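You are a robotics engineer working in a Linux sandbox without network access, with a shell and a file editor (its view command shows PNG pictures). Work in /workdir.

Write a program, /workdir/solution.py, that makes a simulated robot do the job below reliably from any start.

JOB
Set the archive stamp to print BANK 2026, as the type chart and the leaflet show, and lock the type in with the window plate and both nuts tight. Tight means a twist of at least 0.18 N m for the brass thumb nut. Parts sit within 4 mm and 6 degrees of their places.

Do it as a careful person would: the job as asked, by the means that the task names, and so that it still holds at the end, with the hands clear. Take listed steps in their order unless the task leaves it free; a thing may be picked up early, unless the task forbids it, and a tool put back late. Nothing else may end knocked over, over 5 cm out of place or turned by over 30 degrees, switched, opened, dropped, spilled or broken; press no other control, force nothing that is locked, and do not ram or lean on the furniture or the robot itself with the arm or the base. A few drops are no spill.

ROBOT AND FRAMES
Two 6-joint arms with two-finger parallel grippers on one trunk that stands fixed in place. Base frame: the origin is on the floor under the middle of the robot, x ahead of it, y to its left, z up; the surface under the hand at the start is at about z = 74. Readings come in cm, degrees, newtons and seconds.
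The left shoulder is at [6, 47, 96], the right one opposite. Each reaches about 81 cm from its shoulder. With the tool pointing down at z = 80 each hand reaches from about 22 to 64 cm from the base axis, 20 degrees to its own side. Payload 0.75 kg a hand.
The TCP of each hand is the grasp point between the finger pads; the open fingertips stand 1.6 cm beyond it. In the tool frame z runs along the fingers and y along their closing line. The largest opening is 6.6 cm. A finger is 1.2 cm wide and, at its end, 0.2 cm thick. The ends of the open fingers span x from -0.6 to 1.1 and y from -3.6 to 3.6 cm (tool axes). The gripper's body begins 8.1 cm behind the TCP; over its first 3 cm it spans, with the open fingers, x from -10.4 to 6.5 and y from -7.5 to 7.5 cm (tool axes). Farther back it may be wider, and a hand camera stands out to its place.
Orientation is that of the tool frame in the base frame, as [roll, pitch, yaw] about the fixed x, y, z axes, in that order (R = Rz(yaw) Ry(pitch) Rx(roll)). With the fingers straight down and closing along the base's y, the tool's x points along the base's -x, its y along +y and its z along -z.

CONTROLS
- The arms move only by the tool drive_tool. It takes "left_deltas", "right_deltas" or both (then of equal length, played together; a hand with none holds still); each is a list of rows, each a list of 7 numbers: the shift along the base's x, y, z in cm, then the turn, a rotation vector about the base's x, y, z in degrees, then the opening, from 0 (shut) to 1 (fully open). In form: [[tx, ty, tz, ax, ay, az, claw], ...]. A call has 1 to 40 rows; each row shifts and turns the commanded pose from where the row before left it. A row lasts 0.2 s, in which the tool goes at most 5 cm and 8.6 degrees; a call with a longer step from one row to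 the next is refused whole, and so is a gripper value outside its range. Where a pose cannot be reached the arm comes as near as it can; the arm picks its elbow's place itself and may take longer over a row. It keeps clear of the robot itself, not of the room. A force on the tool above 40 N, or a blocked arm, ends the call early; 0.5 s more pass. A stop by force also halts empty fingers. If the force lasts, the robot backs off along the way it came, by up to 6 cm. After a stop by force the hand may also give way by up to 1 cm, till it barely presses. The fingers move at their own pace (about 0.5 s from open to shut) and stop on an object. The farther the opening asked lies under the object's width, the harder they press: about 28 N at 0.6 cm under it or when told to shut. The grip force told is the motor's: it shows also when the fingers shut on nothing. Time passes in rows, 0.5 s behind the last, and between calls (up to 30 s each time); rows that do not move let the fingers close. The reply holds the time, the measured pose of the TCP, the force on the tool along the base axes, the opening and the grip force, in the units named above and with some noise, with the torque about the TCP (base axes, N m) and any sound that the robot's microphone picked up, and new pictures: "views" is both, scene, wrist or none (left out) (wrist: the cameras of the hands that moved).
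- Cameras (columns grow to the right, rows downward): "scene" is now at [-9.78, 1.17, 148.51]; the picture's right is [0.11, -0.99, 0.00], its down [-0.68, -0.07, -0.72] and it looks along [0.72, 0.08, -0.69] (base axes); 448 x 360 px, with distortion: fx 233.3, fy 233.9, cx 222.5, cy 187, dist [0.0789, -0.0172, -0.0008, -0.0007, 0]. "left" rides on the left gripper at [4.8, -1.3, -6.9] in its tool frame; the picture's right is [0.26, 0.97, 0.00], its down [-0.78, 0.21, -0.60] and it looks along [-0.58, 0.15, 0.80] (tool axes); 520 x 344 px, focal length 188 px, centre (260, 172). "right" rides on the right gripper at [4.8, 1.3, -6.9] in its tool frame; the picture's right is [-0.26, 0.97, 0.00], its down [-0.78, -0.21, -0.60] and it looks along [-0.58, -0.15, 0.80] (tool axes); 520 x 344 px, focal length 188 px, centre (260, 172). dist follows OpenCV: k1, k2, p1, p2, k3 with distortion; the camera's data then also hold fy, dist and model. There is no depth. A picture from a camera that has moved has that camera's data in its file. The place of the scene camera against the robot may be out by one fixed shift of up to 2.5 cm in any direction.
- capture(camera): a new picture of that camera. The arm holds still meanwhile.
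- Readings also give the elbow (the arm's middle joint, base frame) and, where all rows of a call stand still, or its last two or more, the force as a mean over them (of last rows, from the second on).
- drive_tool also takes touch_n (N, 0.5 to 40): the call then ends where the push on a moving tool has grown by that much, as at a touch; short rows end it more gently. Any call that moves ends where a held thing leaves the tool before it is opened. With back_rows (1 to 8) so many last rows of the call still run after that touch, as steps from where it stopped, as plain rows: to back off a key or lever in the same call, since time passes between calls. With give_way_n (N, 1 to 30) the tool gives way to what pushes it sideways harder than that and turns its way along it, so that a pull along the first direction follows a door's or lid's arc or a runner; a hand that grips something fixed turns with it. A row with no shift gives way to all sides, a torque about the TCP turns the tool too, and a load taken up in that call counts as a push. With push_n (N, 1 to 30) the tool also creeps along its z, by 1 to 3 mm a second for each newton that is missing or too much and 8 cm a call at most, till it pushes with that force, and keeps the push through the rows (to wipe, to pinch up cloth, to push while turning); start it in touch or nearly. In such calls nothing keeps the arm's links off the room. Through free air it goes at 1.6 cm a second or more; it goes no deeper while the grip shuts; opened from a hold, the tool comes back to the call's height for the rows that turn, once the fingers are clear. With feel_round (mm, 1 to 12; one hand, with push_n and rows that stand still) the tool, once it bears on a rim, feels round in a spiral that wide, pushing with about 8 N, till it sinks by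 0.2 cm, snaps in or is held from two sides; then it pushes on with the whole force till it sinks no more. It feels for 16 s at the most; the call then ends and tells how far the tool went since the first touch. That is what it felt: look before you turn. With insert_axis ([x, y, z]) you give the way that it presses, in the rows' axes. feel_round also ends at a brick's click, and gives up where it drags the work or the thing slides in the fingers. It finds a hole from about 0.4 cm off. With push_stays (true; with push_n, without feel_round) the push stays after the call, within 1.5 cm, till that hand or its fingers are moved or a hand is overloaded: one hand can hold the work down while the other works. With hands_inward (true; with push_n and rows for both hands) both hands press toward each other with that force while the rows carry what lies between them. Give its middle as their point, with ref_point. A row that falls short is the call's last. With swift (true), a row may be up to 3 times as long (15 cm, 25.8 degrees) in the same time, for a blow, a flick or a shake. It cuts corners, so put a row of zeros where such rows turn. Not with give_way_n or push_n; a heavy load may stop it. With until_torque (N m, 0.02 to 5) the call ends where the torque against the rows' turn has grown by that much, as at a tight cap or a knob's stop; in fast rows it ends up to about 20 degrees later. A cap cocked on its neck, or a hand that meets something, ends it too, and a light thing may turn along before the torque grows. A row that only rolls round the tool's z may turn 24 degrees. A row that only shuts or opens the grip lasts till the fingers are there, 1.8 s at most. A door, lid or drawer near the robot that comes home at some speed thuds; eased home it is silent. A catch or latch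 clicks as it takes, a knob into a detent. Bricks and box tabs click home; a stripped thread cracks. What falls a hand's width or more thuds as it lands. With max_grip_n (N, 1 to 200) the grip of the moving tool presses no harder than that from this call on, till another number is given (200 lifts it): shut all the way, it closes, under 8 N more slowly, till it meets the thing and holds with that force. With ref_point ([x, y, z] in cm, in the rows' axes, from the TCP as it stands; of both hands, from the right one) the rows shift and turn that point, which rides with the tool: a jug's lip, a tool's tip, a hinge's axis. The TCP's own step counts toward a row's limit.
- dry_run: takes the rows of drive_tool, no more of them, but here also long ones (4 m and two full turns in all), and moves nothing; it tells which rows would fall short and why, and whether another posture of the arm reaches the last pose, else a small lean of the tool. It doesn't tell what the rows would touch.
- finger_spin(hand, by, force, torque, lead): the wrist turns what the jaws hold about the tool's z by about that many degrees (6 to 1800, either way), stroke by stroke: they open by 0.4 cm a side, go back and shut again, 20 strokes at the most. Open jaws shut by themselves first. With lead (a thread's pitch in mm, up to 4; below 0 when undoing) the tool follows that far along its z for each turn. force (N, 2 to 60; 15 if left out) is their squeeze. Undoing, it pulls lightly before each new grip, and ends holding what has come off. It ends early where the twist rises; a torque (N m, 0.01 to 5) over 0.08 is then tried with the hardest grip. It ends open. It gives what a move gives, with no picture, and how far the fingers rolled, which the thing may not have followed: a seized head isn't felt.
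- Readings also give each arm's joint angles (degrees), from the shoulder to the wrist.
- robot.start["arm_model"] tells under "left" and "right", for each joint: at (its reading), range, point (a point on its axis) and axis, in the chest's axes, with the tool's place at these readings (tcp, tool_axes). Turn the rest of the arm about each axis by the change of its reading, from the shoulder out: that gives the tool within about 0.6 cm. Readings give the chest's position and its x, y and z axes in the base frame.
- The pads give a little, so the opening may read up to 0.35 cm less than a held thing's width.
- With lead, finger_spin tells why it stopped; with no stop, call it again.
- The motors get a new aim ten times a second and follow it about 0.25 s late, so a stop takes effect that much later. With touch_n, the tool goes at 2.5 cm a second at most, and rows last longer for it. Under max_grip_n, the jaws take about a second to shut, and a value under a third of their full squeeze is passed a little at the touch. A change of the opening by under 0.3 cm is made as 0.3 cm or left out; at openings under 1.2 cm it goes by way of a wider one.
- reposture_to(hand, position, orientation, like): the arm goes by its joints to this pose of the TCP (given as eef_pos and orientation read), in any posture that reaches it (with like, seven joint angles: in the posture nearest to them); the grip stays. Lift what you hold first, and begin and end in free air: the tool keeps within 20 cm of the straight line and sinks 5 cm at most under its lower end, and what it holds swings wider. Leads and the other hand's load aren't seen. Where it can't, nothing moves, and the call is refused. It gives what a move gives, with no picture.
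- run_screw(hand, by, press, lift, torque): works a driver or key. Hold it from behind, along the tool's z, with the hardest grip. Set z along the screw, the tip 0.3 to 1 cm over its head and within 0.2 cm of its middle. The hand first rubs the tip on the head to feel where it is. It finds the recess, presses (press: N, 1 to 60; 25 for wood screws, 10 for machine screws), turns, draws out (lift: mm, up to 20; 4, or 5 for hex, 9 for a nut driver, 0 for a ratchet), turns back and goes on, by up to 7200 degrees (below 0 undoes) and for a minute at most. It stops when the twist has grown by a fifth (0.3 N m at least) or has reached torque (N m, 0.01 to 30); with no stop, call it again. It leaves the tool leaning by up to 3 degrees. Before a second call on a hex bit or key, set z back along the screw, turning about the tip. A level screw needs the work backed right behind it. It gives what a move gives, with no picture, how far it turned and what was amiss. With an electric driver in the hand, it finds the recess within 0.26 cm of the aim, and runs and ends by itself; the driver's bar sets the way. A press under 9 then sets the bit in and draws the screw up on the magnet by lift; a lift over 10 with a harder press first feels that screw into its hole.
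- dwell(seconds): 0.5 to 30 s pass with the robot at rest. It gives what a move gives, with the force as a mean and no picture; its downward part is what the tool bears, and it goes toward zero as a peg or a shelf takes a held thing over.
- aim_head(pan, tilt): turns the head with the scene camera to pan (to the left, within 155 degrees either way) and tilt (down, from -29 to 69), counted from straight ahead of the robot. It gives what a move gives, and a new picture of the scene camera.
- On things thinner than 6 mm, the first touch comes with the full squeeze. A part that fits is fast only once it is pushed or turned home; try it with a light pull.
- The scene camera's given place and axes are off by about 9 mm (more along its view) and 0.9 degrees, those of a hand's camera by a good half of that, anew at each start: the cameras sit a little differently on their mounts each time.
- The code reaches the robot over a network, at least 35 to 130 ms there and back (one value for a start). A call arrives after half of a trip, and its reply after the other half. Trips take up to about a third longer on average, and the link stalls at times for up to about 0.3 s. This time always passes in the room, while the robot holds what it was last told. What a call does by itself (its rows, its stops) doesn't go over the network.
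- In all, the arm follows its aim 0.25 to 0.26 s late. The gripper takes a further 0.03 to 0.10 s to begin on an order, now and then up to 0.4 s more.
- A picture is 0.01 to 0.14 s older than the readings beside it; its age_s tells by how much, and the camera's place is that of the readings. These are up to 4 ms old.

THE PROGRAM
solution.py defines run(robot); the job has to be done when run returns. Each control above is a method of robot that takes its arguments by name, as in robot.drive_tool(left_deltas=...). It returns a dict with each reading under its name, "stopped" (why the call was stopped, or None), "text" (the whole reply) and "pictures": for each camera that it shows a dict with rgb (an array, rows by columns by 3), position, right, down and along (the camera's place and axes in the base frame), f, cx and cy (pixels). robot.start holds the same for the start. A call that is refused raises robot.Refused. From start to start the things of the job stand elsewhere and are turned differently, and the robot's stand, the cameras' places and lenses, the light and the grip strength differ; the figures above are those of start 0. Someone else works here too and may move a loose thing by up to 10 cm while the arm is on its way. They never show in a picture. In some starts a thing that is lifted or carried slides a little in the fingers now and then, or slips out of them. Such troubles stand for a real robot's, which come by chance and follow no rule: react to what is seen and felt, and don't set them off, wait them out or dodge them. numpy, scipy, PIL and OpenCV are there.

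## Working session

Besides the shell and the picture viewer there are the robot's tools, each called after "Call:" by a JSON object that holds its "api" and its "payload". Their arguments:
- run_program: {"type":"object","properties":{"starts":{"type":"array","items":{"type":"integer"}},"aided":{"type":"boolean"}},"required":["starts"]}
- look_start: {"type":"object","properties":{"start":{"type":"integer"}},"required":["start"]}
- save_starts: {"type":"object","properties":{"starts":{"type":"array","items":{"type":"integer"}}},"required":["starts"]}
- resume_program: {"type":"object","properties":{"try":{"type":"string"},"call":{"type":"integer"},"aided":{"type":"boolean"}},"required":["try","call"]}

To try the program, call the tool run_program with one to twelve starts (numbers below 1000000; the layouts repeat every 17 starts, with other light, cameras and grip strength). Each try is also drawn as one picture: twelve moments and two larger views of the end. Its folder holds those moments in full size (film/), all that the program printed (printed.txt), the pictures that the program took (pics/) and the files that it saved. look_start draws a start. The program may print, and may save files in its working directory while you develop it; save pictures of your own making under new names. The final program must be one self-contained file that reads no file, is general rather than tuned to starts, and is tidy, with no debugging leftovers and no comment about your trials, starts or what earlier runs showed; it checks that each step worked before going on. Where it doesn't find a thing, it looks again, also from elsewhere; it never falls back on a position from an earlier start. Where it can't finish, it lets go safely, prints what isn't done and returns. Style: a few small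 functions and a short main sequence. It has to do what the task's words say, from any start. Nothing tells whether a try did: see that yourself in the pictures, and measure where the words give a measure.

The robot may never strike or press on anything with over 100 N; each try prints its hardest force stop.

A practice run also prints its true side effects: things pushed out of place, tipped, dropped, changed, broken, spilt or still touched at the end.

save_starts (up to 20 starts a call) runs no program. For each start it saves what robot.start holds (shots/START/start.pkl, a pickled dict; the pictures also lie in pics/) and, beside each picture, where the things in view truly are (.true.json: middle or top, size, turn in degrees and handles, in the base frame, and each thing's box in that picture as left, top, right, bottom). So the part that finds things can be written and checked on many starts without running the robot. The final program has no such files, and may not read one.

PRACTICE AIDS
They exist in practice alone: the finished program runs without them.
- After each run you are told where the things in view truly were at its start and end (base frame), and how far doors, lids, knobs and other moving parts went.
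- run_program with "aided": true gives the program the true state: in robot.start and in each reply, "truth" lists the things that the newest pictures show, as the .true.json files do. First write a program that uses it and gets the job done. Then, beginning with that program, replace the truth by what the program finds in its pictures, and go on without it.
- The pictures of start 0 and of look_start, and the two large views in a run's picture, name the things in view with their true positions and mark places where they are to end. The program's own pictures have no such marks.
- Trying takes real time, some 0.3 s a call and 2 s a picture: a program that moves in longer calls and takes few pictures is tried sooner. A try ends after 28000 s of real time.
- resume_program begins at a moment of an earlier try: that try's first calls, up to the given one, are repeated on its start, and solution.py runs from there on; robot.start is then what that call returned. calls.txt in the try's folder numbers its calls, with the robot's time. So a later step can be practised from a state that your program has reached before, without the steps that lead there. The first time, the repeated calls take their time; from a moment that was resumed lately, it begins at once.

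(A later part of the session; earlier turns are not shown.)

View /workdir/tmp/a.png

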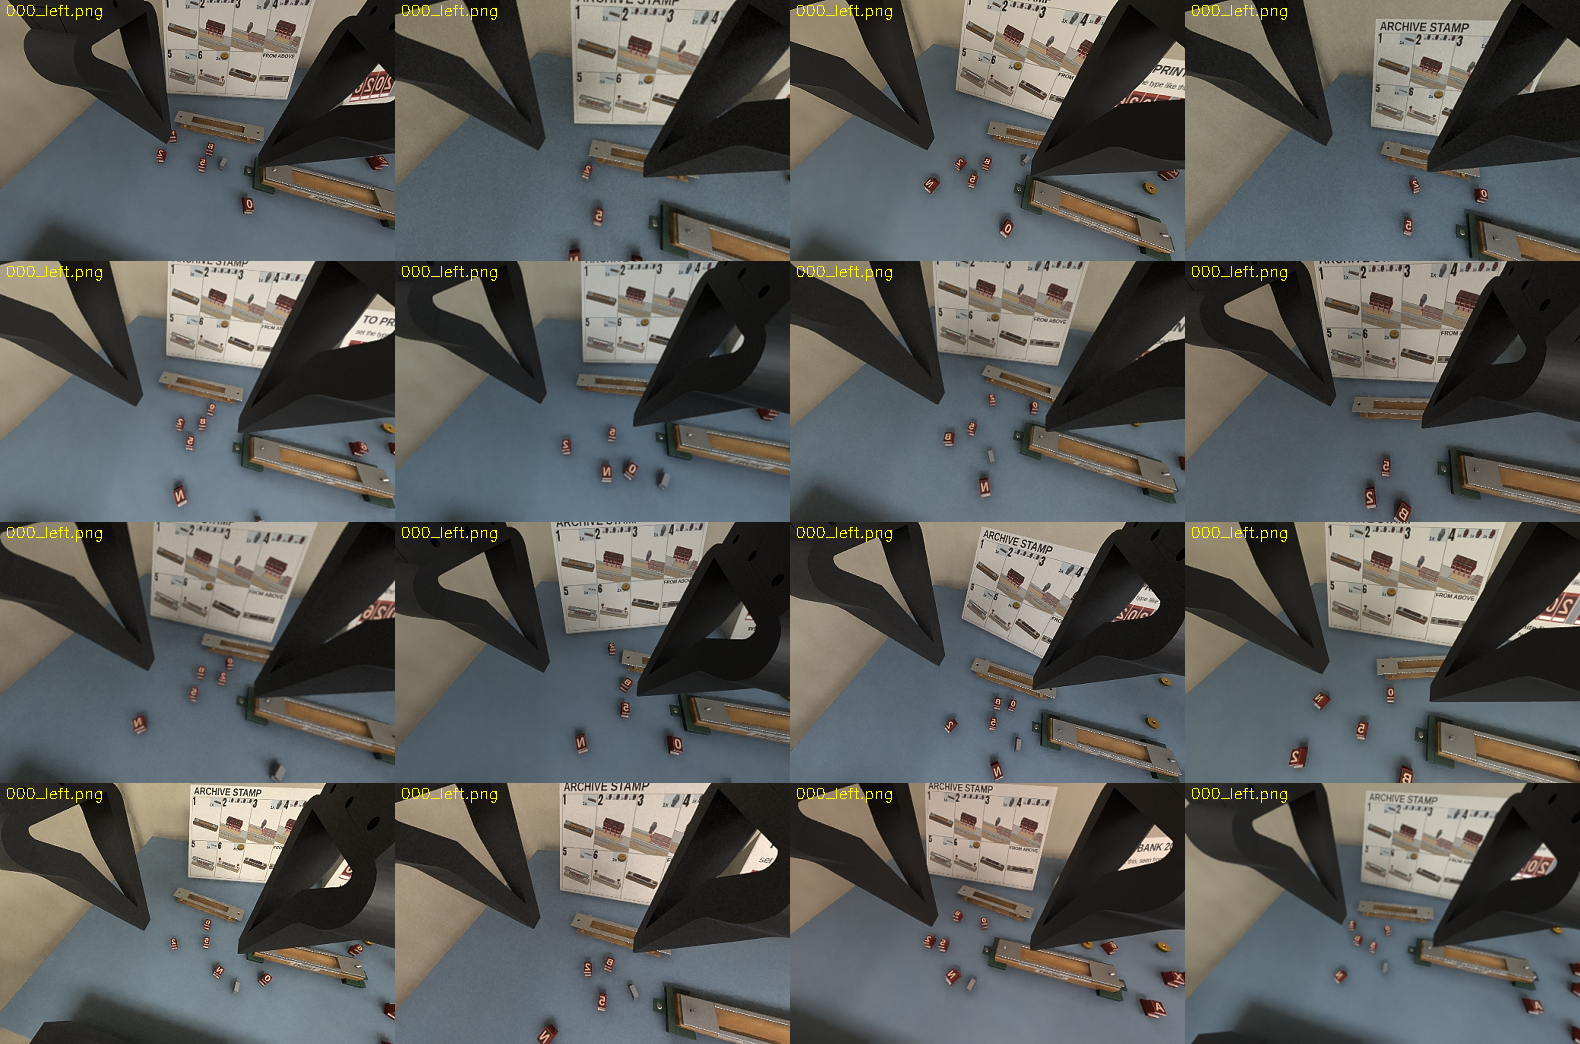

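View /workdir/tmp/b.png

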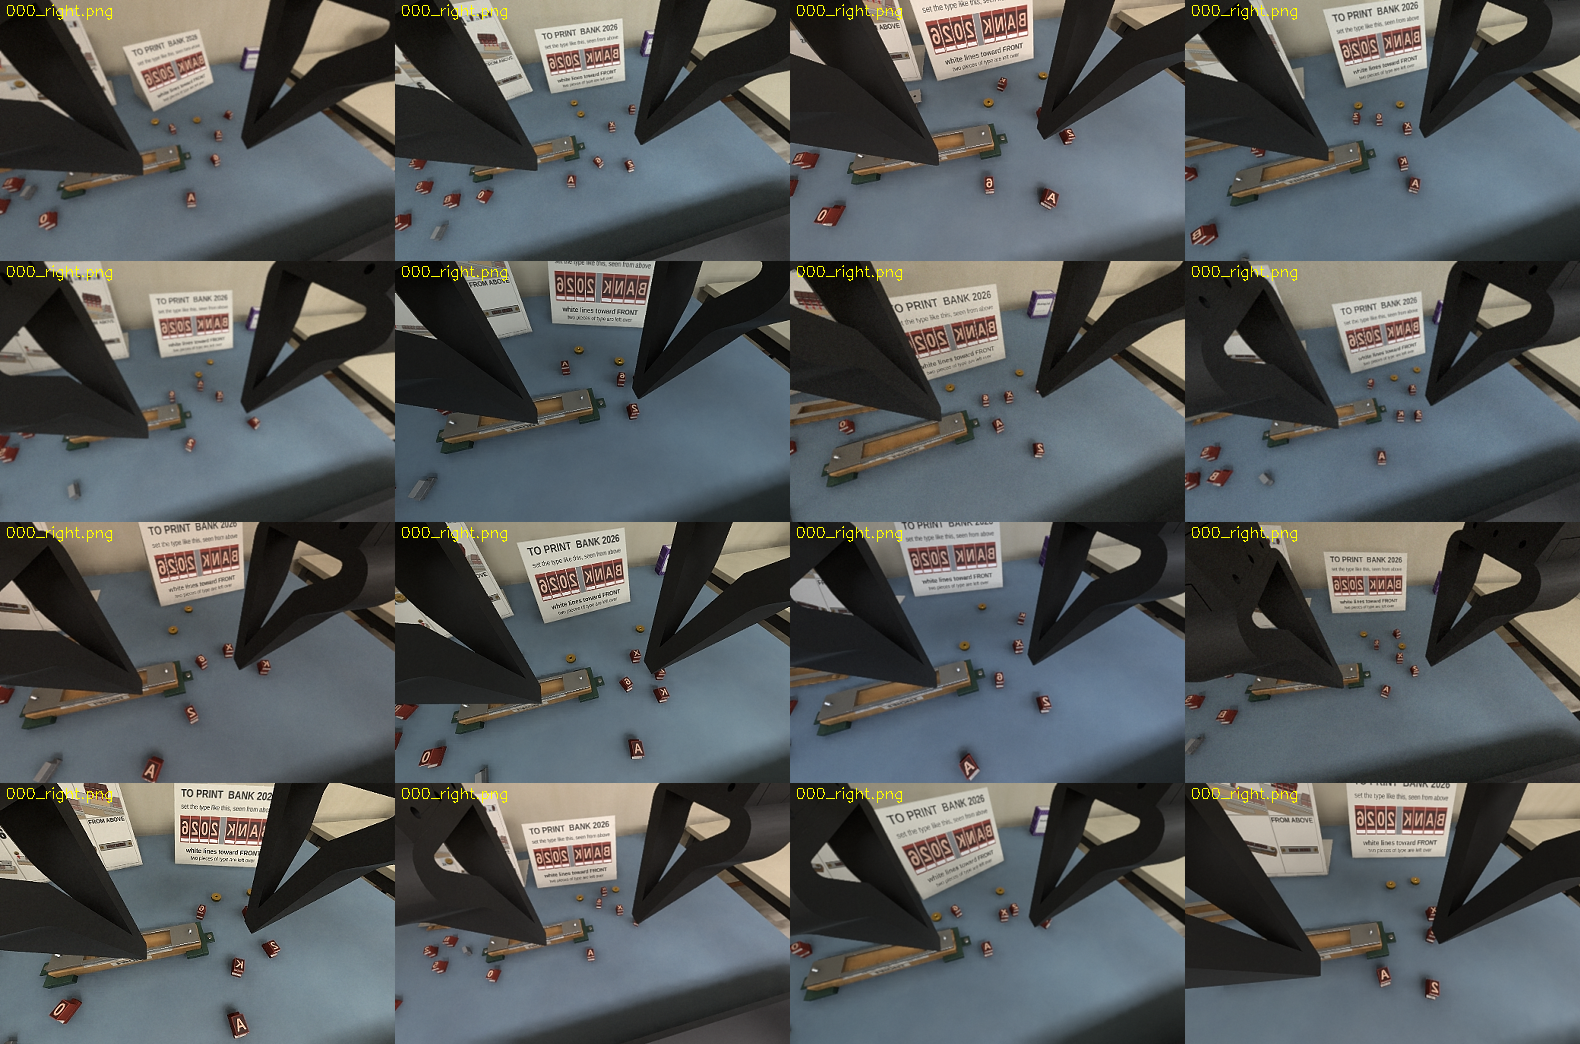

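View /workdir/tmp/c.png

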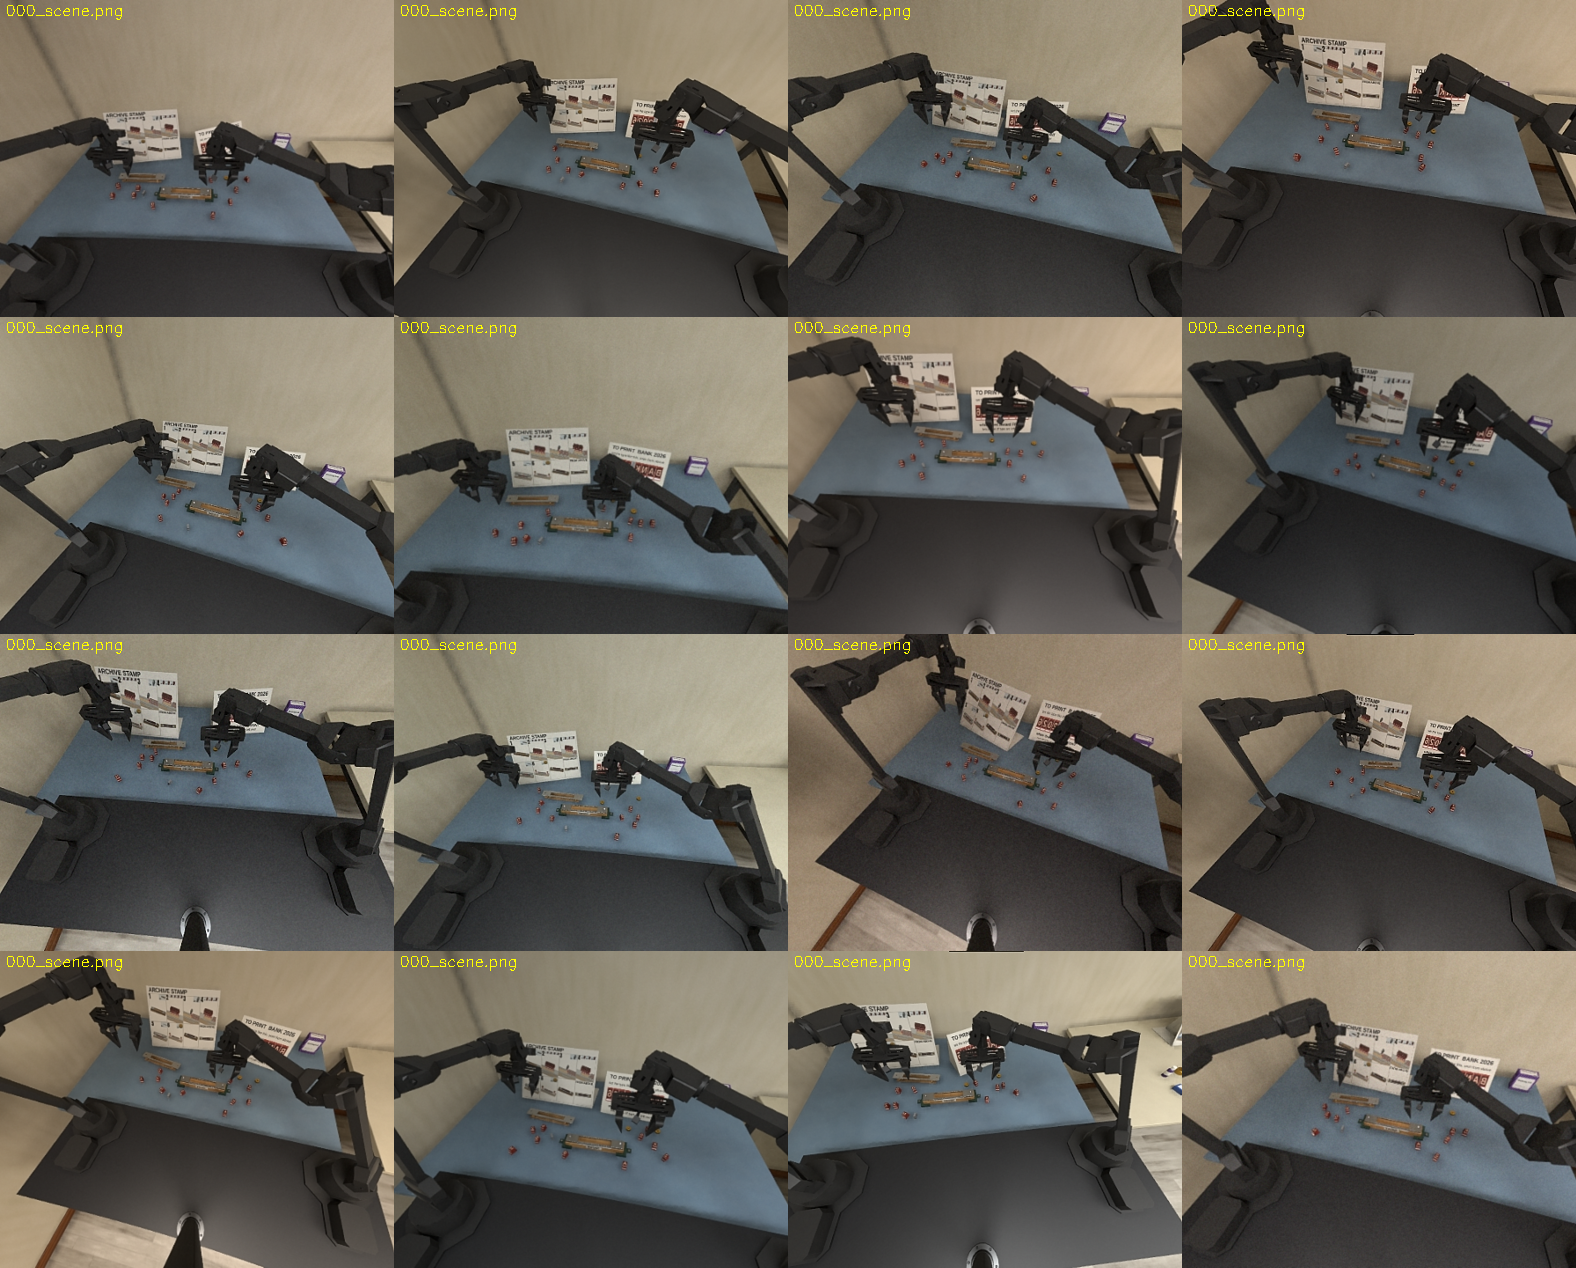

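```bash
cd /workdir; mkdir -p dev; cat > dev/kin.py <<'EOF'
import numpy as np
from scipy.spatial.transform import Rotation as Rot
def frame(p=(0,0,0),R=np.eye(3)):
    T=np.eye(4); T[:3,:3]=R; T[:3,3]=p; return T
def turn(v): return Rot.from_rotvec(v,degrees=True).as_matrix()
def rotvec(R): return Rot.from_matrix(R).as_rotvec(degrees=True)
class Chain:
    def __init__(s,start,h):
        m=start['arm_model'][h]; s.use=[i for i,a in enumerate(m['axis']) if any(a)]
        s.at=np.array(m['at'])[s.use]; s.range=np.array(m['range'])[s.use]
        s.point=np.array(m['point'])[s.use]+start['chest position']; s.axis=np.array(m['axis'])[s.use]
        s.axis/=np.linalg.norm(s.axis,axis=1)[:,None]
        s.tool=frame(np.array(m['tcp'])+start['chest position'],Rot.from_matrix(np.array(m['tool_axes']).T).as_matrix())
    def fk(s,q,jac=False):
        T=np.eye(4);A=[];P=[]
        for R,p,a in zip(turn(s.axis*(q-s.at)[:,None]),s.point,s.axis):
            A.append(T[:3,:3]@a);P.append(T[:3,:3]@p+T[:3,3])
            T=T@frame(p-R@p,R)
        T=T@s.tool
        if jac: return T,np.r_[np.radians(np.cross(A,T[:3,3]-np.array(P))).T,np.array(A).T],np.array(P)
        return T
    def ik(s,T,q):
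        q=np.array(q,float)
        for i in range(50):
            F,J,_=s.fk(q,True); e=np.r_[T[:3,3]-F[:3,3],rotvec(T[:3,:3]@F[:3,:3].T)]
            if abs(e).max()<1e-4: return q
            d=np.linalg.solve(J.T@J+1e-4*np.eye(6),J.T@e); q+=d/max(1,abs(d).max()/20)
        return q*np.nan
def read(r,h): return frame(r[h+'_eef_pos'],Rot.from_euler('xyz',r[h+'_orientation'],degrees=True).as_matrix())
EOF
cat > tmp/t.py <<'EOF'
import sys; sys.path.insert(0,'dev')
from kin import *
import pickle
np.set_printoptions(precision=2,suppress=True,linewidth=200)
st=pickle.load(open('shots/0/start.pkl','rb')); c=Chain(st,'left')
for i,r in enumerate(pickle.load(open('runs/004_start0/log.pkl','rb'))):
    q=np.array(r['left_joint angles'])[c.use]
    qc=c.ik(frame(*r['cmd']),q); qm=c.ik(read(r,'left'),q)
    if i<30 or i>75: print(i,qc,qm,qc-qm,q-qm)
DOWN=np.diag([-1.,1,-1])
for z in [76,78,80,83,86]:
    o=[]
    for tilt in [0,5,10,15,20,30,40]:
        q=c.at; best=0
        for r in np.arange(40,80,.2):
            q=c.ik(frame([6+r,47,z],turn([0,-tilt,0])@DOWN),q)
            if not (np.all(q>=c.range[:,0]) and np.all(q<=c.range[:,1])): break
            best=r
        o.append(best)
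    print(z,np.array(o))
EOF
python3 tmp/t.py
```

```text
0 [ 40.22  39.68  74.55   0.04  65.74 130.17] [ 40.35  40.02  74.05  -1.09  67.32 130.75] [-0.13 -0.34  0.5   1.12 -1.58 -0.58] [-0.05 -0.02  0.05  0.09 -0.02 -0.05]
1 [ 40.22  39.68  74.55   0.04  65.74 130.17] [ 40.37  40.05  73.94  -1.08  67.39 130.76] [-0.15 -0.37  0.61  1.12 -1.65 -0.6 ] [-0.07 -0.05  0.06  0.08 -0.09 -0.06]
2 [ 40.22  39.68  74.55   0.04  65.74 130.17] [ 40.34  40.05  73.91  -1.    67.35 130.7 ] [-0.12 -0.37  0.64  1.04 -1.61 -0.54] [ 0.06 -0.05 -0.01  0.    0.05 -0.  ]
3 [ 40.22  39.68  74.55   0.04  65.74 130.17] [ 40.36  40.12  73.82  -1.    67.38 130.72] [-0.14 -0.43  0.73  1.04 -1.64 -0.55] [ 0.04 -0.02  0.08  0.    0.02 -0.02]
4 [ 40.15  39.83  74.27   0.04  65.87 130.09] [ 40.37  40.26  73.64  -1.01  67.56 130.74] [-0.22 -0.43  0.64  1.05 -1.69 -0.64] [ 0.03 -0.06  0.06  0.01 -0.06 -0.04]
5 [ 40.08  39.98  74.     0.04  66.   130.02] [ 40.37  40.44  73.34  -1.01  67.68 130.73] [-0.29 -0.46  0.66  1.05 -1.68 -0.71] [ 0.03 -0.04  0.06  0.01 -0.08 -0.03]
6 [ 40.01  40.12  73.72   0.04  66.13 129.95] [ 40.37  40.45  73.28  -1.01  67.73 130.73] [-0.36 -0.33  0.45  1.05 -1.6  -0.78] [ 0.03 -0.05  0.12  0.01 -0.13 -0.03]
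7 [ 39.94  40.27  73.45   0.04  66.26 129.88] [ 40.27  40.52  73.07  -1.    67.73 130.72] [-0.33 -0.24  0.37  1.04 -1.48 -0.84] [ 0.03 -0.02 -0.07 -0.    0.07 -0.02]
8 [ 39.86  40.42  73.17   0.04  66.39 129.81] [ 40.24  40.78  72.64  -1.    67.9  130.69] [-0.38 -0.36  0.53  1.04 -1.51 -0.88] [-0.04  0.02  0.06 -0.   -0.    0.01]
9 [ 39.79  40.57  72.89   0.04  66.52 129.74] [ 40.07  40.83  72.47  -1.    68.02 130.52] [-0.28 -0.26  0.42  1.04 -1.51 -0.78] [ 0.03 -0.03  0.03  0.    0.08 -0.02]
10 [ 39.86  40.42  73.17   0.04  66.39 129.81] [ 40.07  40.86  72.38  -1.    68.07 130.51] [-0.2  -0.44  0.79  1.04 -1.69 -0.71] [ 0.03 -0.06  0.02  0.    0.03 -0.01]
11 [ 39.94  40.27  73.45   0.04  66.26 129.88] [ 40.07  40.86  72.38  -1.    68.07 130.51] [-0.13 -0.59  1.07  1.04 -1.82 -0.63] [ 0.03  0.04  0.02  0.    0.03 -0.01]
12 [ 40.01  40.12  73.72   0.04  66.13 129.95] [ 40.11  40.87  72.41  -1.    68.04 130.46] [-0.1  -0.75  1.32  1.04 -1.91 -0.51] [-0.01  0.03 -0.01  0.    0.06  0.04]
13 [ 40.08  39.98  74.     0.04  66.   130.02] [ 40.13  40.91  72.51  -1.02  68.04 130.49] [-0.06 -0.93  1.49  1.05 -2.04 -0.47] [-0.03 -0.01  0.09  0.02 -0.04  0.01]
14 [ 40.15  39.83  74.27   0.04  65.87 130.09] [ 40.31  40.93  73.11  -0.94  67.5  130.65] [-0.16 -1.1   1.17  0.98 -1.63 -0.55] [-0.01 -0.03  0.09 -0.06 -0.1   0.05]
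15 [ 40.22  39.68  74.55   0.04  65.74 130.17] [ 40.38  40.86  73.65  -0.96  67.17 130.73] [-0.15 -1.17  0.9   1.   -1.43 -0.56] [ 0.02  0.04 -0.05 -0.04  0.03  0.07]
16 [ 40.3   39.54  74.82   0.04  65.62 130.24] [ 40.53  40.9   73.9   -1.05  67.09 130.92] [-0.23 -1.36  0.92  1.09 -1.48 -0.68] [-0.03 -0.1   0.1   0.05 -0.09 -0.02]
17 [ 40.37  39.39  75.09   0.04  65.49 130.31] [ 40.56  40.86  73.99  -1.05  67.04 130.96] [-0.19 -1.47  1.1   1.09 -1.55 -0.65] [-0.06 -0.06  0.01  0.05 -0.04 -0.06]
18 [ 40.44  39.25  75.36   0.04  65.37 130.38] [ 40.62  40.84  74.24  -0.97  66.89 130.99] [-0.18 -1.59  1.12  1.01 -1.52 -0.61] [-0.02 -0.04 -0.04 -0.03  0.01  0.01]
19 [ 40.52  39.1   75.63   0.04  65.24 130.46] [ 40.76  40.82  74.49  -0.98  66.8  131.13] [-0.24 -1.71  1.14  1.02 -1.55 -0.68] [ 0.04 -0.02  0.01 -0.02  0.    0.07]
20 [ 40.59  38.96  75.89   0.04  65.12 130.53] [ 40.8   40.82  74.68  -1.06  66.67 131.22] [-0.21 -1.86  1.21  1.1  -1.55 -0.69] [-0.   -0.02  0.02  0.06  0.03 -0.02]
21 [ 40.66  38.82  76.16   0.04  65.   130.6 ] [ 40.82  40.76  74.93  -0.99  66.56 131.21] [-0.16 -1.94  1.23  1.03 -1.57 -0.61] [-0.02  0.04 -0.03 -0.01  0.04 -0.01]
22 [ 40.59  38.96  75.89   0.04  65.12 130.53] [ 40.83  40.74  74.95  -0.99  66.55 131.22] [-0.24 -1.78  0.94  1.03 -1.43 -0.69] [-0.03 -0.04  0.05 -0.01  0.05 -0.02]
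23 [ 40.52  39.1   75.63   0.04  65.24 130.46] [ 40.82  40.75  74.92  -0.99  66.58 131.21] [-0.3  -1.64  0.71  1.03 -1.34 -0.75] [-0.02 -0.05  0.08 -0.01  0.02 -0.01]
24 [ 40.44  39.25  75.36   0.04  65.37 130.38] [ 40.83  40.74  74.89  -0.99  66.62 131.22] [-0.38 -1.5   0.47  1.03 -1.25 -0.83] [-0.03 -0.04  0.11 -0.01 -0.02 -0.02]
25 [ 40.37  39.39  75.09   0.04  65.49 130.31] [ 40.81  40.76  74.83  -0.99  66.65 131.2 ] [-0.44 -1.37  0.26  1.03 -1.16 -0.89] [-0.01 -0.06  0.07 -0.01 -0.05 -0.  ]
26 [ 40.3   39.54  74.82   0.04  65.62 130.24] [ 40.77  40.72  74.58  -0.98  66.81 131.15] [-0.47 -1.18  0.24  1.02 -1.2  -0.91] [ 0.03 -0.02  0.02 -0.02 -0.01  0.05]
27 [ 40.22  39.68  74.55   0.04  65.74 130.17] [ 40.7   40.72  74.41  -1.05  66.89 131.21] [-0.48 -1.04  0.13  1.09 -1.15 -1.04] [-0.   -0.02 -0.01  0.05  0.01 -0.01]
28 [ 40.14  39.56  74.78   0.04  65.64 130.08] [ 40.61  40.75  74.33  -1.05  66.95 131.11] [-0.47 -1.19  0.45  1.09 -1.32 -1.03] [-0.01 -0.05  0.07  0.05 -0.05 -0.01]
29 [ 40.05  39.44  75.01   0.04  65.53 129.99] [ 40.55  40.79  74.21  -1.06  67.03 131.05] [-0.5  -1.35  0.8   1.09 -1.5  -1.06] [-0.05 -0.09  0.19  0.06 -0.13 -0.05]
76 [ 40.52  40.12  73.74  -0.79  66.77 130.79] [ 40.7   40.72  73.49  -1.74  67.99 131.45] [-0.18 -0.6   0.25  0.95 -1.22 -0.66] [ 0.   -0.02  0.01  0.04  0.01 -0.05]
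77 [ 40.82  40.57  72.92  -1.6   67.8  131.39] [ 40.9   40.84  72.44  -2.35  69.18 131.75] [-0.08 -0.27  0.47  0.75 -1.37 -0.36] [ 0.   -0.04  0.06 -0.05  0.02  0.05]
78 [ 41.11  41.03  72.08  -2.39  68.85 131.96] [ 41.27  41.16  71.87  -3.34  70.03 132.46] [-0.16 -0.13  0.21  0.95 -1.18 -0.49] [ 0.03 -0.06  0.03 -0.06 -0.03  0.04]
79 [ 40.82  40.57  72.92  -1.6   67.8  131.39] [ 41.31  41.21  71.8   -2.85  69.52 132.43] [-0.5  -0.64  1.12  1.26 -1.71 -1.04] [-0.01 -0.11  0.1   0.05 -0.12 -0.03]
80 [ 40.52  40.12  73.74  -0.79  66.77 130.79] [ 40.95  41.17  72.61  -1.88  68.42 131.64] [-0.43 -1.05  1.13  1.09 -1.65 -0.85] [ 0.05 -0.07  0.09 -0.02 -0.02 -0.04]
81 [ 40.22  39.68  74.55   0.04  65.74 130.17] [ 40.73  41.1   73.69  -1.26  67.01 131.21] [-0.51 -1.42  0.85  1.3  -1.26 -1.05] [ 0.07 -0.    0.01 -0.04  0.09 -0.01]
82 [ 39.92  39.26  75.35   0.89  64.73 129.51] [ 40.45  41.17  74.02  -0.51  66.66 130.54] [-0.53 -1.91  1.32  1.4  -1.92 -1.03] [-0.05 -0.07  0.08  0.01 -0.06 -0.04]
83 [ 39.62  38.85  76.13   1.76  63.73 128.82] [ 40.06  41.08  75.24   0.51  65.26 129.61] [-0.44 -2.23  0.9   1.25 -1.53 -0.79] [ 0.04  0.02  0.06 -0.01 -0.06  0.09]
84 [ 39.32  38.45  76.91   2.65  62.74 128.1 ] [ 39.74  40.97  75.83   1.1   64.34 129.21] [-0.42 -2.52  1.09  1.55 -1.6  -1.11] [ 0.06 -0.07  0.07 -0.   -0.14 -0.01]
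85 [ 39.62  38.85  76.13   1.76  63.73 128.82] [ 39.74  40.93  75.77   0.8   65.04 129.36] [-0.12 -2.09  0.36  0.96 -1.31 -0.54] [ 0.06 -0.03  0.03  0.    0.06  0.04]
86 [ 39.92  39.26  75.35   0.89  64.73 129.51] [ 39.99  40.9   75.09  -0.01  66.11 129.97] [-0.06 -1.65  0.26  0.9  -1.38 -0.46] [ 0.01 -0.    0.01  0.01 -0.01 -0.07]
87 [ 40.22  39.68  74.55   0.04  65.74 130.17] [ 40.26  40.91  74.37  -0.95  67.18 130.64] [-0.04 -1.23  0.18  0.99 -1.43 -0.47] [ 0.04 -0.01  0.03  0.05  0.02  0.06]
88 [ 39.97  40.2   73.59   0.74  66.95 129.64] [ 40.31  40.91  73.35  -0.33  68.24 130.53] [-0.34 -0.71  0.24  1.07 -1.28 -0.89] [-0.01 -0.01  0.05  0.03 -0.04 -0.03]
89 [ 39.72  40.73  72.62   1.42  68.17 129.14] [ 40.13  40.92  72.54   0.32  69.31 130.  ] [-0.41 -0.19  0.08  1.1  -1.14 -0.86] [-0.03 -0.02  0.06 -0.02 -0.01 -0.  ]
90 [ 39.48  41.27  71.63   2.08  69.4  128.67] [ 39.96  41.31  71.66   0.76  70.61 129.7 ] [-0.48 -0.04 -0.03  1.32 -1.21 -1.03] [ 0.04 -0.01  0.04  0.04 -0.01 -0.1 ]
91 [ 39.72  40.73  72.62   1.42  68.17 129.14] [ 39.89  41.26  71.7    0.53  69.75 129.58] [-0.17 -0.54  0.92  0.89 -1.58 -0.45] [ 0.01  0.04  0.    0.07 -0.05 -0.08]
92 [ 39.97  40.2   73.59   0.74  66.95 129.64] [ 40.    41.33  72.06  -0.05  69.13 129.91] [-0.03 -1.14  1.53  0.79 -2.18 -0.27] [-0.   -0.03  0.04 -0.05 -0.03 -0.01]
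93 [ 40.22  39.68  74.55   0.04  65.74 130.17] [ 40.28  41.33  73.06  -0.92  67.64 130.52] [-0.06 -1.65  1.49  0.95 -1.9  -0.35] [ 0.02 -0.03  0.14  0.02 -0.04 -0.02]
94 [ 40.48  39.18  75.49  -0.68  64.54 130.72] [ 40.5   41.28  74.37  -1.44  66.14 131.07] [-0.02 -2.1   1.12  0.76 -1.59 -0.35] [ 0.    0.02  0.03 -0.06  0.06  0.03]
95 [ 40.73  38.69  76.42  -1.42  63.35 131.31] [ 40.89  41.22  75.13  -2.27  65.19 131.73] [-0.16 -2.53  1.29  0.85 -1.83 -0.42] [ 0.01 -0.02 -0.03 -0.03  0.01  0.07]
96 [ 40.99  38.21  77.34  -2.19  62.17 131.93] [ 41.26  40.98  76.06  -3.19  63.91 132.61] [-0.27 -2.77  1.28  1.   -1.74 -0.68] [-0.06 -0.08  0.14 -0.01 -0.11 -0.01]
97 [ 40.73  38.69  76.42  -1.42  63.35 131.31] [ 41.14  40.91  76.03  -2.52  64.67 132.1 ] [-0.41 -2.22  0.4   1.09 -1.32 -0.79] [ 0.06 -0.01 -0.03 -0.08  0.03  0.1 ]
98 [ 40.48  39.18  75.49  -0.68  64.54 130.72] [ 40.93  40.92  75.32  -1.99  65.73 131.64] [-0.45 -1.74  0.17  1.31 -1.19 -0.92] [-0.03 -0.02  0.08 -0.01 -0.03 -0.04]
99 [ 40.22  39.68  74.55   0.04  65.74 130.17] [ 40.56  40.95  74.1   -1.09  67.25 130.78] [-0.33 -1.27  0.44  1.13 -1.51 -0.61] [ 0.04 -0.05  0.1  -0.01 -0.05  0.12]
100 [ 40.22  39.68  74.55   0.04  65.74 131.17] [ 40.57  40.94  74.07  -1.13  67.23 131.61] [-0.35 -1.26  0.48  1.16 -1.49 -0.44] [ 0.03 -0.04  0.13  0.03 -0.03 -0.01]
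101 [ 40.22  39.68  74.55   0.04  65.74 132.17] [ 40.56  40.92  74.07  -1.14  67.21 132.9 ] [-0.34 -1.24  0.48  1.18 -1.46 -0.74] [ 0.04 -0.02  0.03  0.04 -0.01 -0.  ]
102 [ 40.22  39.68  74.55   0.04  65.74 133.17] [ 40.58  40.92  74.02  -1.11  67.26 133.7 ] [-0.35 -1.24  0.53  1.15 -1.52 -0.53] [ 0.02 -0.02  0.08  0.01 -0.06 -0.  ]
103 [ 40.22  39.68  74.55   0.04  65.74 132.17] [ 40.59  40.89  74.03  -0.98  67.28 133.16] [-0.37 -1.21  0.52  1.01 -1.53 -1.  ] [ 0.01  0.01  0.07  0.08  0.02 -0.06]
104 [ 40.22  39.68  74.55   0.04  65.74 131.17] [ 40.57  40.92  74.01  -0.93  67.06 132.21] [-0.34 -1.23  0.54  0.97 -1.32 -1.05] [ 0.03 -0.02  0.09  0.03 -0.06  0.09]
105 [ 40.22  39.68  74.55   0.04  65.74 130.17] [ 40.59  40.92  73.84  -0.95  67.06 131.25] [-0.37 -1.24  0.7   0.99 -1.32 -1.08] [ 0.01 -0.02  0.06 -0.05 -0.06 -0.05]
106 [ 40.22  39.68  74.55   0.04  65.74 129.17] [ 40.61  40.89  73.89  -1.01  67.17 129.99] [-0.38 -1.2   0.65  1.05 -1.42 -0.82] [-0.01  0.01  0.01  0.01  0.03  0.01]
107 [ 40.22  39.68  74.55   0.04  65.75 128.16] [ 40.59  40.95  73.76  -0.98  67.45 129.26] [-0.36 -1.27  0.79  1.02 -1.7  -1.09] [ 0.01 -0.05  0.14 -0.02 -0.05 -0.06]
108 [ 40.22  39.68  74.55   0.04  65.75 127.16] [ 40.56  40.92  73.8   -0.92  67.21 128.11] [-0.34 -1.24  0.75  0.97 -1.46 -0.94] [ 0.04 -0.02  0.1  -0.08 -0.01 -0.01]
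109 [ 40.22  39.68  74.55   0.04  65.75 128.16] [ 40.55  40.91  73.78  -0.9   67.25 128.69] [-0.33 -1.23  0.77  0.94 -1.5  -0.53] [ 0.05 -0.01  0.12 -0.1  -0.05  0.11]
110 [ 40.22  39.68  74.55   0.04  65.74 129.17] [ 40.6   40.93  73.55  -0.97  67.68 129.56] [-0.38 -1.25  1.    1.01 -1.94 -0.4 ] [-0.   -0.03  0.15 -0.03 -0.08 -0.06]
111 [ 40.22  39.68  74.55   0.04  65.74 130.17] [ 40.59  40.89  73.65  -1.02  67.06 130.97] [-0.37 -1.2   0.89  1.06 -1.32 -0.81] [ 0.01  0.01  0.05  0.02 -0.06  0.03]
76 [59.8 61.4 63.2 64.8 66.4 69.2 71.4]
78 [60.  61.8 63.4 65.  66.6 69.6 72. ]
80 [60.  61.8 63.6 65.2 66.8 70.  72.4]
83 [60.  61.8 63.6 65.2 67.  70.  72.8]
86 [59.6 61.4 63.2 65.  66.6 70.  73. ]
```

```bash
cd /workdir; cat > dev/arm0.py <<'EOF'
import pickle
np.set_printoptions(precision=2,suppress=True,linewidth=200)
DOWN=np.diag([-1.,1,-1])
def rz(a): return turn([0,0,a])
def ry(a): return turn([0,a,0])
def rx(a): return turn([a,0,0])
LOG=[];SHOTS=[]
def gap(A,B): return np.r_[B[:3,3]-A[:3,3],rotvec(B[:3,:3]@A[:3,:3].T)]
def moved(T,d): return frame(T[:3,3]+d[:3],turn(d[3:])@T[:3,:3])
class Arm(Chain):
    def __init__(s,robot,h):
        super().__init__(robot.start,h); s.robot=robot; s.h=h
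        s.cmd=read(robot.start,h); s.take(robot.start); s.claw=1.
        s.mid=np.zeros(6); s.band=np.array([.22,1.3,.65,.3,.33,.3]); s.dir=np.zeros(6)
    def take(s,r):
        s.r=r; q=np.array(r[s.h+'_joint angles'])[s.use]
        T=read(r,s.h); F,J,_=s.fk(q,True); W=np.array([1/.012]*3+[1/.04]*3)
        s.q=q+np.linalg.lstsq(np.r_[J*W[:,None],np.eye(6)/.035],np.r_[gap(F,T)*W,np.zeros(6)],rcond=None)[0]
        s.T=s.fk(s.q)
    def send(s,poses,still=1,**kw):
        rows=[]
        for P in poses:
            d=gap(s.cmd,P); n=int(max(1,np.ceil(np.linalg.norm(d[:3])/4.5),np.ceil(np.linalg.norm(d[3:])/8)))
            rows+=[list(d/n)+[s.claw]]*n; s.cmd=P
        rows+=[[0]*6+[s.claw]]*still
        for i in range(0,len(rows),40):
            s.take(s.robot.drive_tool(**{s.h+'_deltas':rows[i:i+40]},**kw))
            if s.r['stopped']: print('STOP',s.r['stopped'])
    def go(s,T,tol=.05,tries=5,speed=3):
        for k in range(tries):
            d=gap(s.T,T); size=max(np.linalg.norm(d[:3]),np.linalg.norm(d[3:])/2.4)
            if k and np.linalg.norm(d[:3])<tol and np.linalg.norm(d[3:])<tol*5: break
            n=int(np.ceil(size/speed)); q=q0=s.q; poses=[]
            for i in range(1,n+1):
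                qn=s.ik(moved(s.T,d*i/n),q)
                assert np.all(np.isfinite(qn))
                s.dir=np.where(abs(qn-q)>.03,np.sign(qn-q),0); q=qn
                qc=q+s.mid+s.dir*s.band
                poses.append(s.fk(qc))
            s.send(poses)
            e=q-s.q
            LOG.append(dict(h=s.h,k=k,q0=q0,qt=q,qc=qc,q=s.q,dir=s.dir,T=T,M=s.T,text=s.r['text']))
            s.mid=s.mid+e*np.where(s.dir!=0,1,.5)
        d=gap(s.T,T)
        print(s.h,T[:3,3],'k',k,'err',d,'mid',s.mid)
    def grip(s,w):
        s.claw=w/6.6; s.send([],still=3)
    def shot(s,tag):
        r=s.robot.capture(camera=s.h)
        SHOTS.append(dict(tag=tag,h=s.h,pic=r['pictures'][s.h],q=s.q,T=s.T,width=s.r[s.h+'_width'],truth=r.get('truth'),keys=list(r.keys())))
    def view(s,tag,target,R,off,**kw):
        s.go(frame(np.array(target)-R@off,R),**kw); s.shot(tag)
EOF
cat > dev/e1.py <<'EOF'
def run(robot):
    L=Arm(robot,'left');Rr=Arm(robot,'right')
    Rr.go(frame([30,-30,92],DOWN),tries=1)
    for A,p in ((L,[28,30,90]),(Rr,[28,-32,90])):
        A.go(frame(p,ry(12)@DOWN),tries=2)
        for w in [6.6,5.5,4.4,3.3,2.2,1.3,0]:
            A.grip(w); A.shot('finger')
        A.grip(6.6)
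    B=[45,10,77.4]
    for yaw,tilt,t,off in [(0,0,B,[2,0,14]),(0,0,B,[2,0,8]),(0,10,[45,19,77.4],[1,0,4]),(0,-25,[45,19,77.4],[0,0,4]),(-45,-10,[45,19,77.4],[0,0,4]),(-90,-10,[45,19,77.4],[0,0,4]),
                      (-90,-10,[45,10,77.4],[0,0,4]),(-90,-15,[45,3,77.4],[0,0,4]),(-45,-20,[45,2,77.4],[0,0,4]),(0,-20,[45,4,77.4],[0,0,4]),(0,0,[45,10,77.4],[0,0,4]),
                      (45,0,[45,10,77.4],[0,0,5]),(90,10,[45,6,77.4],[0,0,4]),(90,10,[45,12,77.4],[0,0,4]),(90,0,[45,19,77.4],[0,0,4]),(90,10,[45,10,77.4],[0,0,12])]:
        L.view('block',t,rz(yaw)@ry(tilt)@DOWN,off)
    P=np.array([57.6,39.4,75.7]);u=rz(-101)[:,0]
    for yaw,tilt,t,off in [(0,0,P,[2,0,14]),(-11,0,P,[2,0,8]),(-11,-10,P+9*u,[0,0,4]),(-11,-10,P-9*u,[0,0,4]),(-56,0,P,[0,0,5]),(-101,0,P,[0,0,5]),(-101,0,P+9*u,[0,0,4]),(-101,0,P-9*u,[0,0,4]),(79,0,P,[0,0,5])]:
        L.view('plate',t,rz(yaw)@ry(tilt)@DOWN,off)
    for name,p,y in [('5',[43,36.5],-86),('B',[49.1,37.5],-95),('2',[40.2,45.7],-67),('N',[35.8,31.5],-112),('S',[33.3,26.7],-97),('0',[36.9,19.7],-124)]:
        L.view(name,p+[76.6],rz(y)@ry(10)@DOWN,[1,0,3.5])
        L.view(name,p+[76.6],rz(y+60)@ry(-20)@DOWN,[0,0,3.5])
        if name in '5S': L.view(name,p+[76.6],rz(y)@ry(-25)@DOWN,[0,0,3.5])
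    L.go(frame([30,40,92],DOWN),tries=1)
    for name,p,y in [('A',[29.4,-5.6],-90),('K',[37.4,-8.9],-117),('2',[39.4,-17],-83),('X',[49,-16.5],-97),('6',[51.6,-5.3],-121)]:
        Rr.view(name,p+[76.6],rx(10)@rz(y+180)@DOWN,[1,0,3.5])
        Rr.view(name,p+[76.6],rz(30)@ry(-20)@DOWN,[0,0,3.5])
    for tilt in (-10,-30,-45):
        Rr.view('nut',[55.8,-20.8,75.1],rz(28)@ry(tilt)@DOWN,[0,0,4])
    for yaw,tilt,t,off in [(45,-25,[45,-1,77.4],[0,0,4]),(90,-20,[45,-1,77.4],[0,0,4]),(45,-45,[45,-1,77.4],[0,0,4]),(45,-30,[45,6,77.4],[0,0,8])]:
        Rr.view('block',t,rz(yaw)@ry(tilt)@DOWN,off)
    pickle.dump((LOG,SHOTS),open('log.pkl','wb'))
EOF
cat dev/kin.py dev/arm0.py dev/e1.py > solution.py
```

```text
(no output)
```

Call:
{"api": "run_program", "payload": {"starts": [13], "aided": true}}

```text
start 13: the program ran to its end; ended at 419 s after 377 calls; force stops 1, the hardest at 44 N; side effects: none; picture: runs/005_start13/film.png
truly, at the start (base frame, cm): letter b type middle [49.1, 37.5, 75.3], turned -95.0 degrees; letter a type middle [29.4, -5.6, 75.3], turned -90.0 degrees; letter n type middle [35.8, 31.5, 75.3], turned -112.0 degrees; letter k type middle [37.4, -8.9, 75.3], turned -117.0 degrees; type spacer middle [33.3, 26.7, 75.0], turned -97.0 degrees; figure two type middle [39.4, -17.0, 75.3], turned -83.0 degrees; figure nought type middle [36.9, 19.7, 75.3], turned -124.0 degrees; figure two type middle [40.2, 45.7, 75.3], turned -67.0 degrees; figure six type middle [51.6, -5.3, 75.3], turned -121.0 degrees; window plate middle [57.6, 39.4, 75.5], turned -101.0 degrees; brass thumb nut middle [56.0, -10.5, 74.5], turned 88.0 degrees; brass thumb nut middle [55.8, -20.8, 74.5], turned 67.0 degrees; stamp block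 middle [45.0, 10.0, 76.6], turned -90.0 degrees; letter x type middle [49.0, -16.5, 75.3], turned -97.0 degrees; figure five type middle [43.0, 36.5, 75.3], turned -86.0 degrees; plate rest middle [57.6, 39.4, 74.6], turned -101.0 degrees
truly, at the end (base frame, cm): letter b type middle [49.1, 37.5, 75.3], turned -95.0 degrees; letter a type middle [28.7, -0.1, 74.9], turned 101.0 degrees; letter n type middle [35.8, 31.5, 75.3], turned -112.0 degrees; letter k type middle [37.6, -9.3, 75.3], turned -121.0 degrees; figure two type middle [39.4, -17.0, 75.3], turned -83.0 degrees; figure nought type middle [36.9, 19.7, 75.3], turned -124.0 degrees; figure two type middle [40.2, 45.7, 75.3], turned -67.0 degrees; figure six type middle [51.6, -5.3, 75.3], turned -121.0 degrees; window plate middle [57.6, 39.4, 75.5], turned -101.0 degrees; brass thumb nut middle [55.8, -20.8, 74.5], turned 67.0 degrees; figure five type middle [43.0, 36.5, 75.3], turned -86.0 degrees; plate rest middle [57.6, 39.4, 74.6], turned -101.0 degrees; letter x type middle [49.0, -16.5, 75.3], turned -97.0 degrees; stamp block middle [45.0, 10.0, 76.6], turned -90.0 degrees
 0.6  -0.25 -0.74 -1.94 -0.14  2.73]
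left [30. 40. 92.] k 0 err [-0.54 -0.52 -0.69 -1.2   1.81 -1.12] mid [ 0.75  0.65 -0.13 -0.03 -0.28  0.86]
right [29.4  -5.22 80.22] k 4 err [ 0.12  0.16 -0.19  0.1  -0.56  0.3 ] mid [ 0.84  0.23 -0.27 -2.56 -2.04  2.34]
right [28.36 -6.2  79.89] k 4 err [ 0.15 -0.09 -0.23  0.15 -0.06 -0.18] mid [ 0.02  1.08 -1.45 -1.28  0.09  1.29]
right [37.85 -8.63 80.2 ] k 4 err [ 0.32  0.1   0.08  0.28 -0.79  0.34] mid [ 0.73  0.02 -0.18 -2.34 -1.78  1.65]
right [36.36 -9.5  79.89] k 4 err [-0.46 -0.21 -0.23 -0.67  0.2   0.23] mid [ 0.69  0.51 -0.34 -2.61  0.44  2.44]
right [ 39.28 -16.63  80.22] k 4 err [ 0.67  0.31  0.51  0.38 -0.59  0.39] mid [ 0.68 -0.15  0.48 -1.97 -3.28  1.46]
right [ 38.36 -17.6   79.89] k 4 err [-0.    0.2  -0.27  0.05 -0.51  1.12] mid [ 0.77  1.35 -1.11 -4.33 -0.37  3.83]
right [ 49.12 -16.13  80.22] k 4 err [-0.   -0.03  0.15 -0.24  0.07 -0.2 ] mid [ 0.86 -0.59  0.85 -1.69 -2.99  1.49]
right [ 47.96 -17.1   79.89] k 4 err [-0.02 -0.18 -0.18  0.02 -0.01 -0.11] mid [ 0.65  0.83 -0.81 -3.17 -0.39  3.29]
right [52.12 -5.06 80.2 ] k 4 err [-0.1  -0.15 -0.61 -0.12  0.55 -0.35] mid [ 0.47 -1.44  2.11 -1.43 -2.23  0.62]
right [50.56 -5.9  79.89] k 4 err [-0.01 -0.08 -0.24 -0.39  0.04  0.19] mid [ 0.48  0.65 -1.61 -1.88  0.42  1.61]
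right [ 55.19 -21.13  79.04] k 4 err [-0.62 -0.16 -0.56 -0.7   0.85  0.46] mid [ 0.7   0.28 -0.45 -2.25 -0.49  1.61]
right [ 54.03 -21.74  78.56] k 4 err [-0.09 -0.42 -0.01 -0.39  0.25 -0.32] mid [ 0.77  0.22 -0.39 -7.97 -0.81  8.43]
STOP stopped in row 5 (right hand): the force on the tool passed its limit at 44 N (the readings are from after the stop); the commanded pose is now the measured one
right [ 53.3  -22.13  77.93] k 4 err [ -7.31  -3.59 -13.85 -19.61  43.83   2.35] mid [  -0.74   -3.13   19.91  156.04 -142.63 -157.87]
right [43.8  -2.2  81.03] k 4 err [ -4.72  33.85 -29.05   6.69 -45.93  52.41] mid [ 130.2    34.85  178.43  270.22 -521.18 -430.4 ]
right [45.   -2.37 81.16] k 4 err [ -1.8   34.29 -29.58  22.19 -43.1   91.75] mid [ 311.95  130.47  287.61  267.83 -874.98 -833.01]
STOP stopped in row 29 (right hand): the arm was blocked (hand on something outside); the commanded pose is now the measured one
right [43.   -3.   80.23] k 4 err [ -4.04   2.96  -4.31 -21.17  65.05  46.96] mid [  422.59    91.5    514.62   -99.72 -1417.16  -613.9 ]
right [42.17  3.17 84.33] k 4 err [ 14.11  16.3  -20.99  63.74  20.76  35.8 ] mid [  330.32     9.45   749.16   249.36 -1668.97  -652.67]
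```

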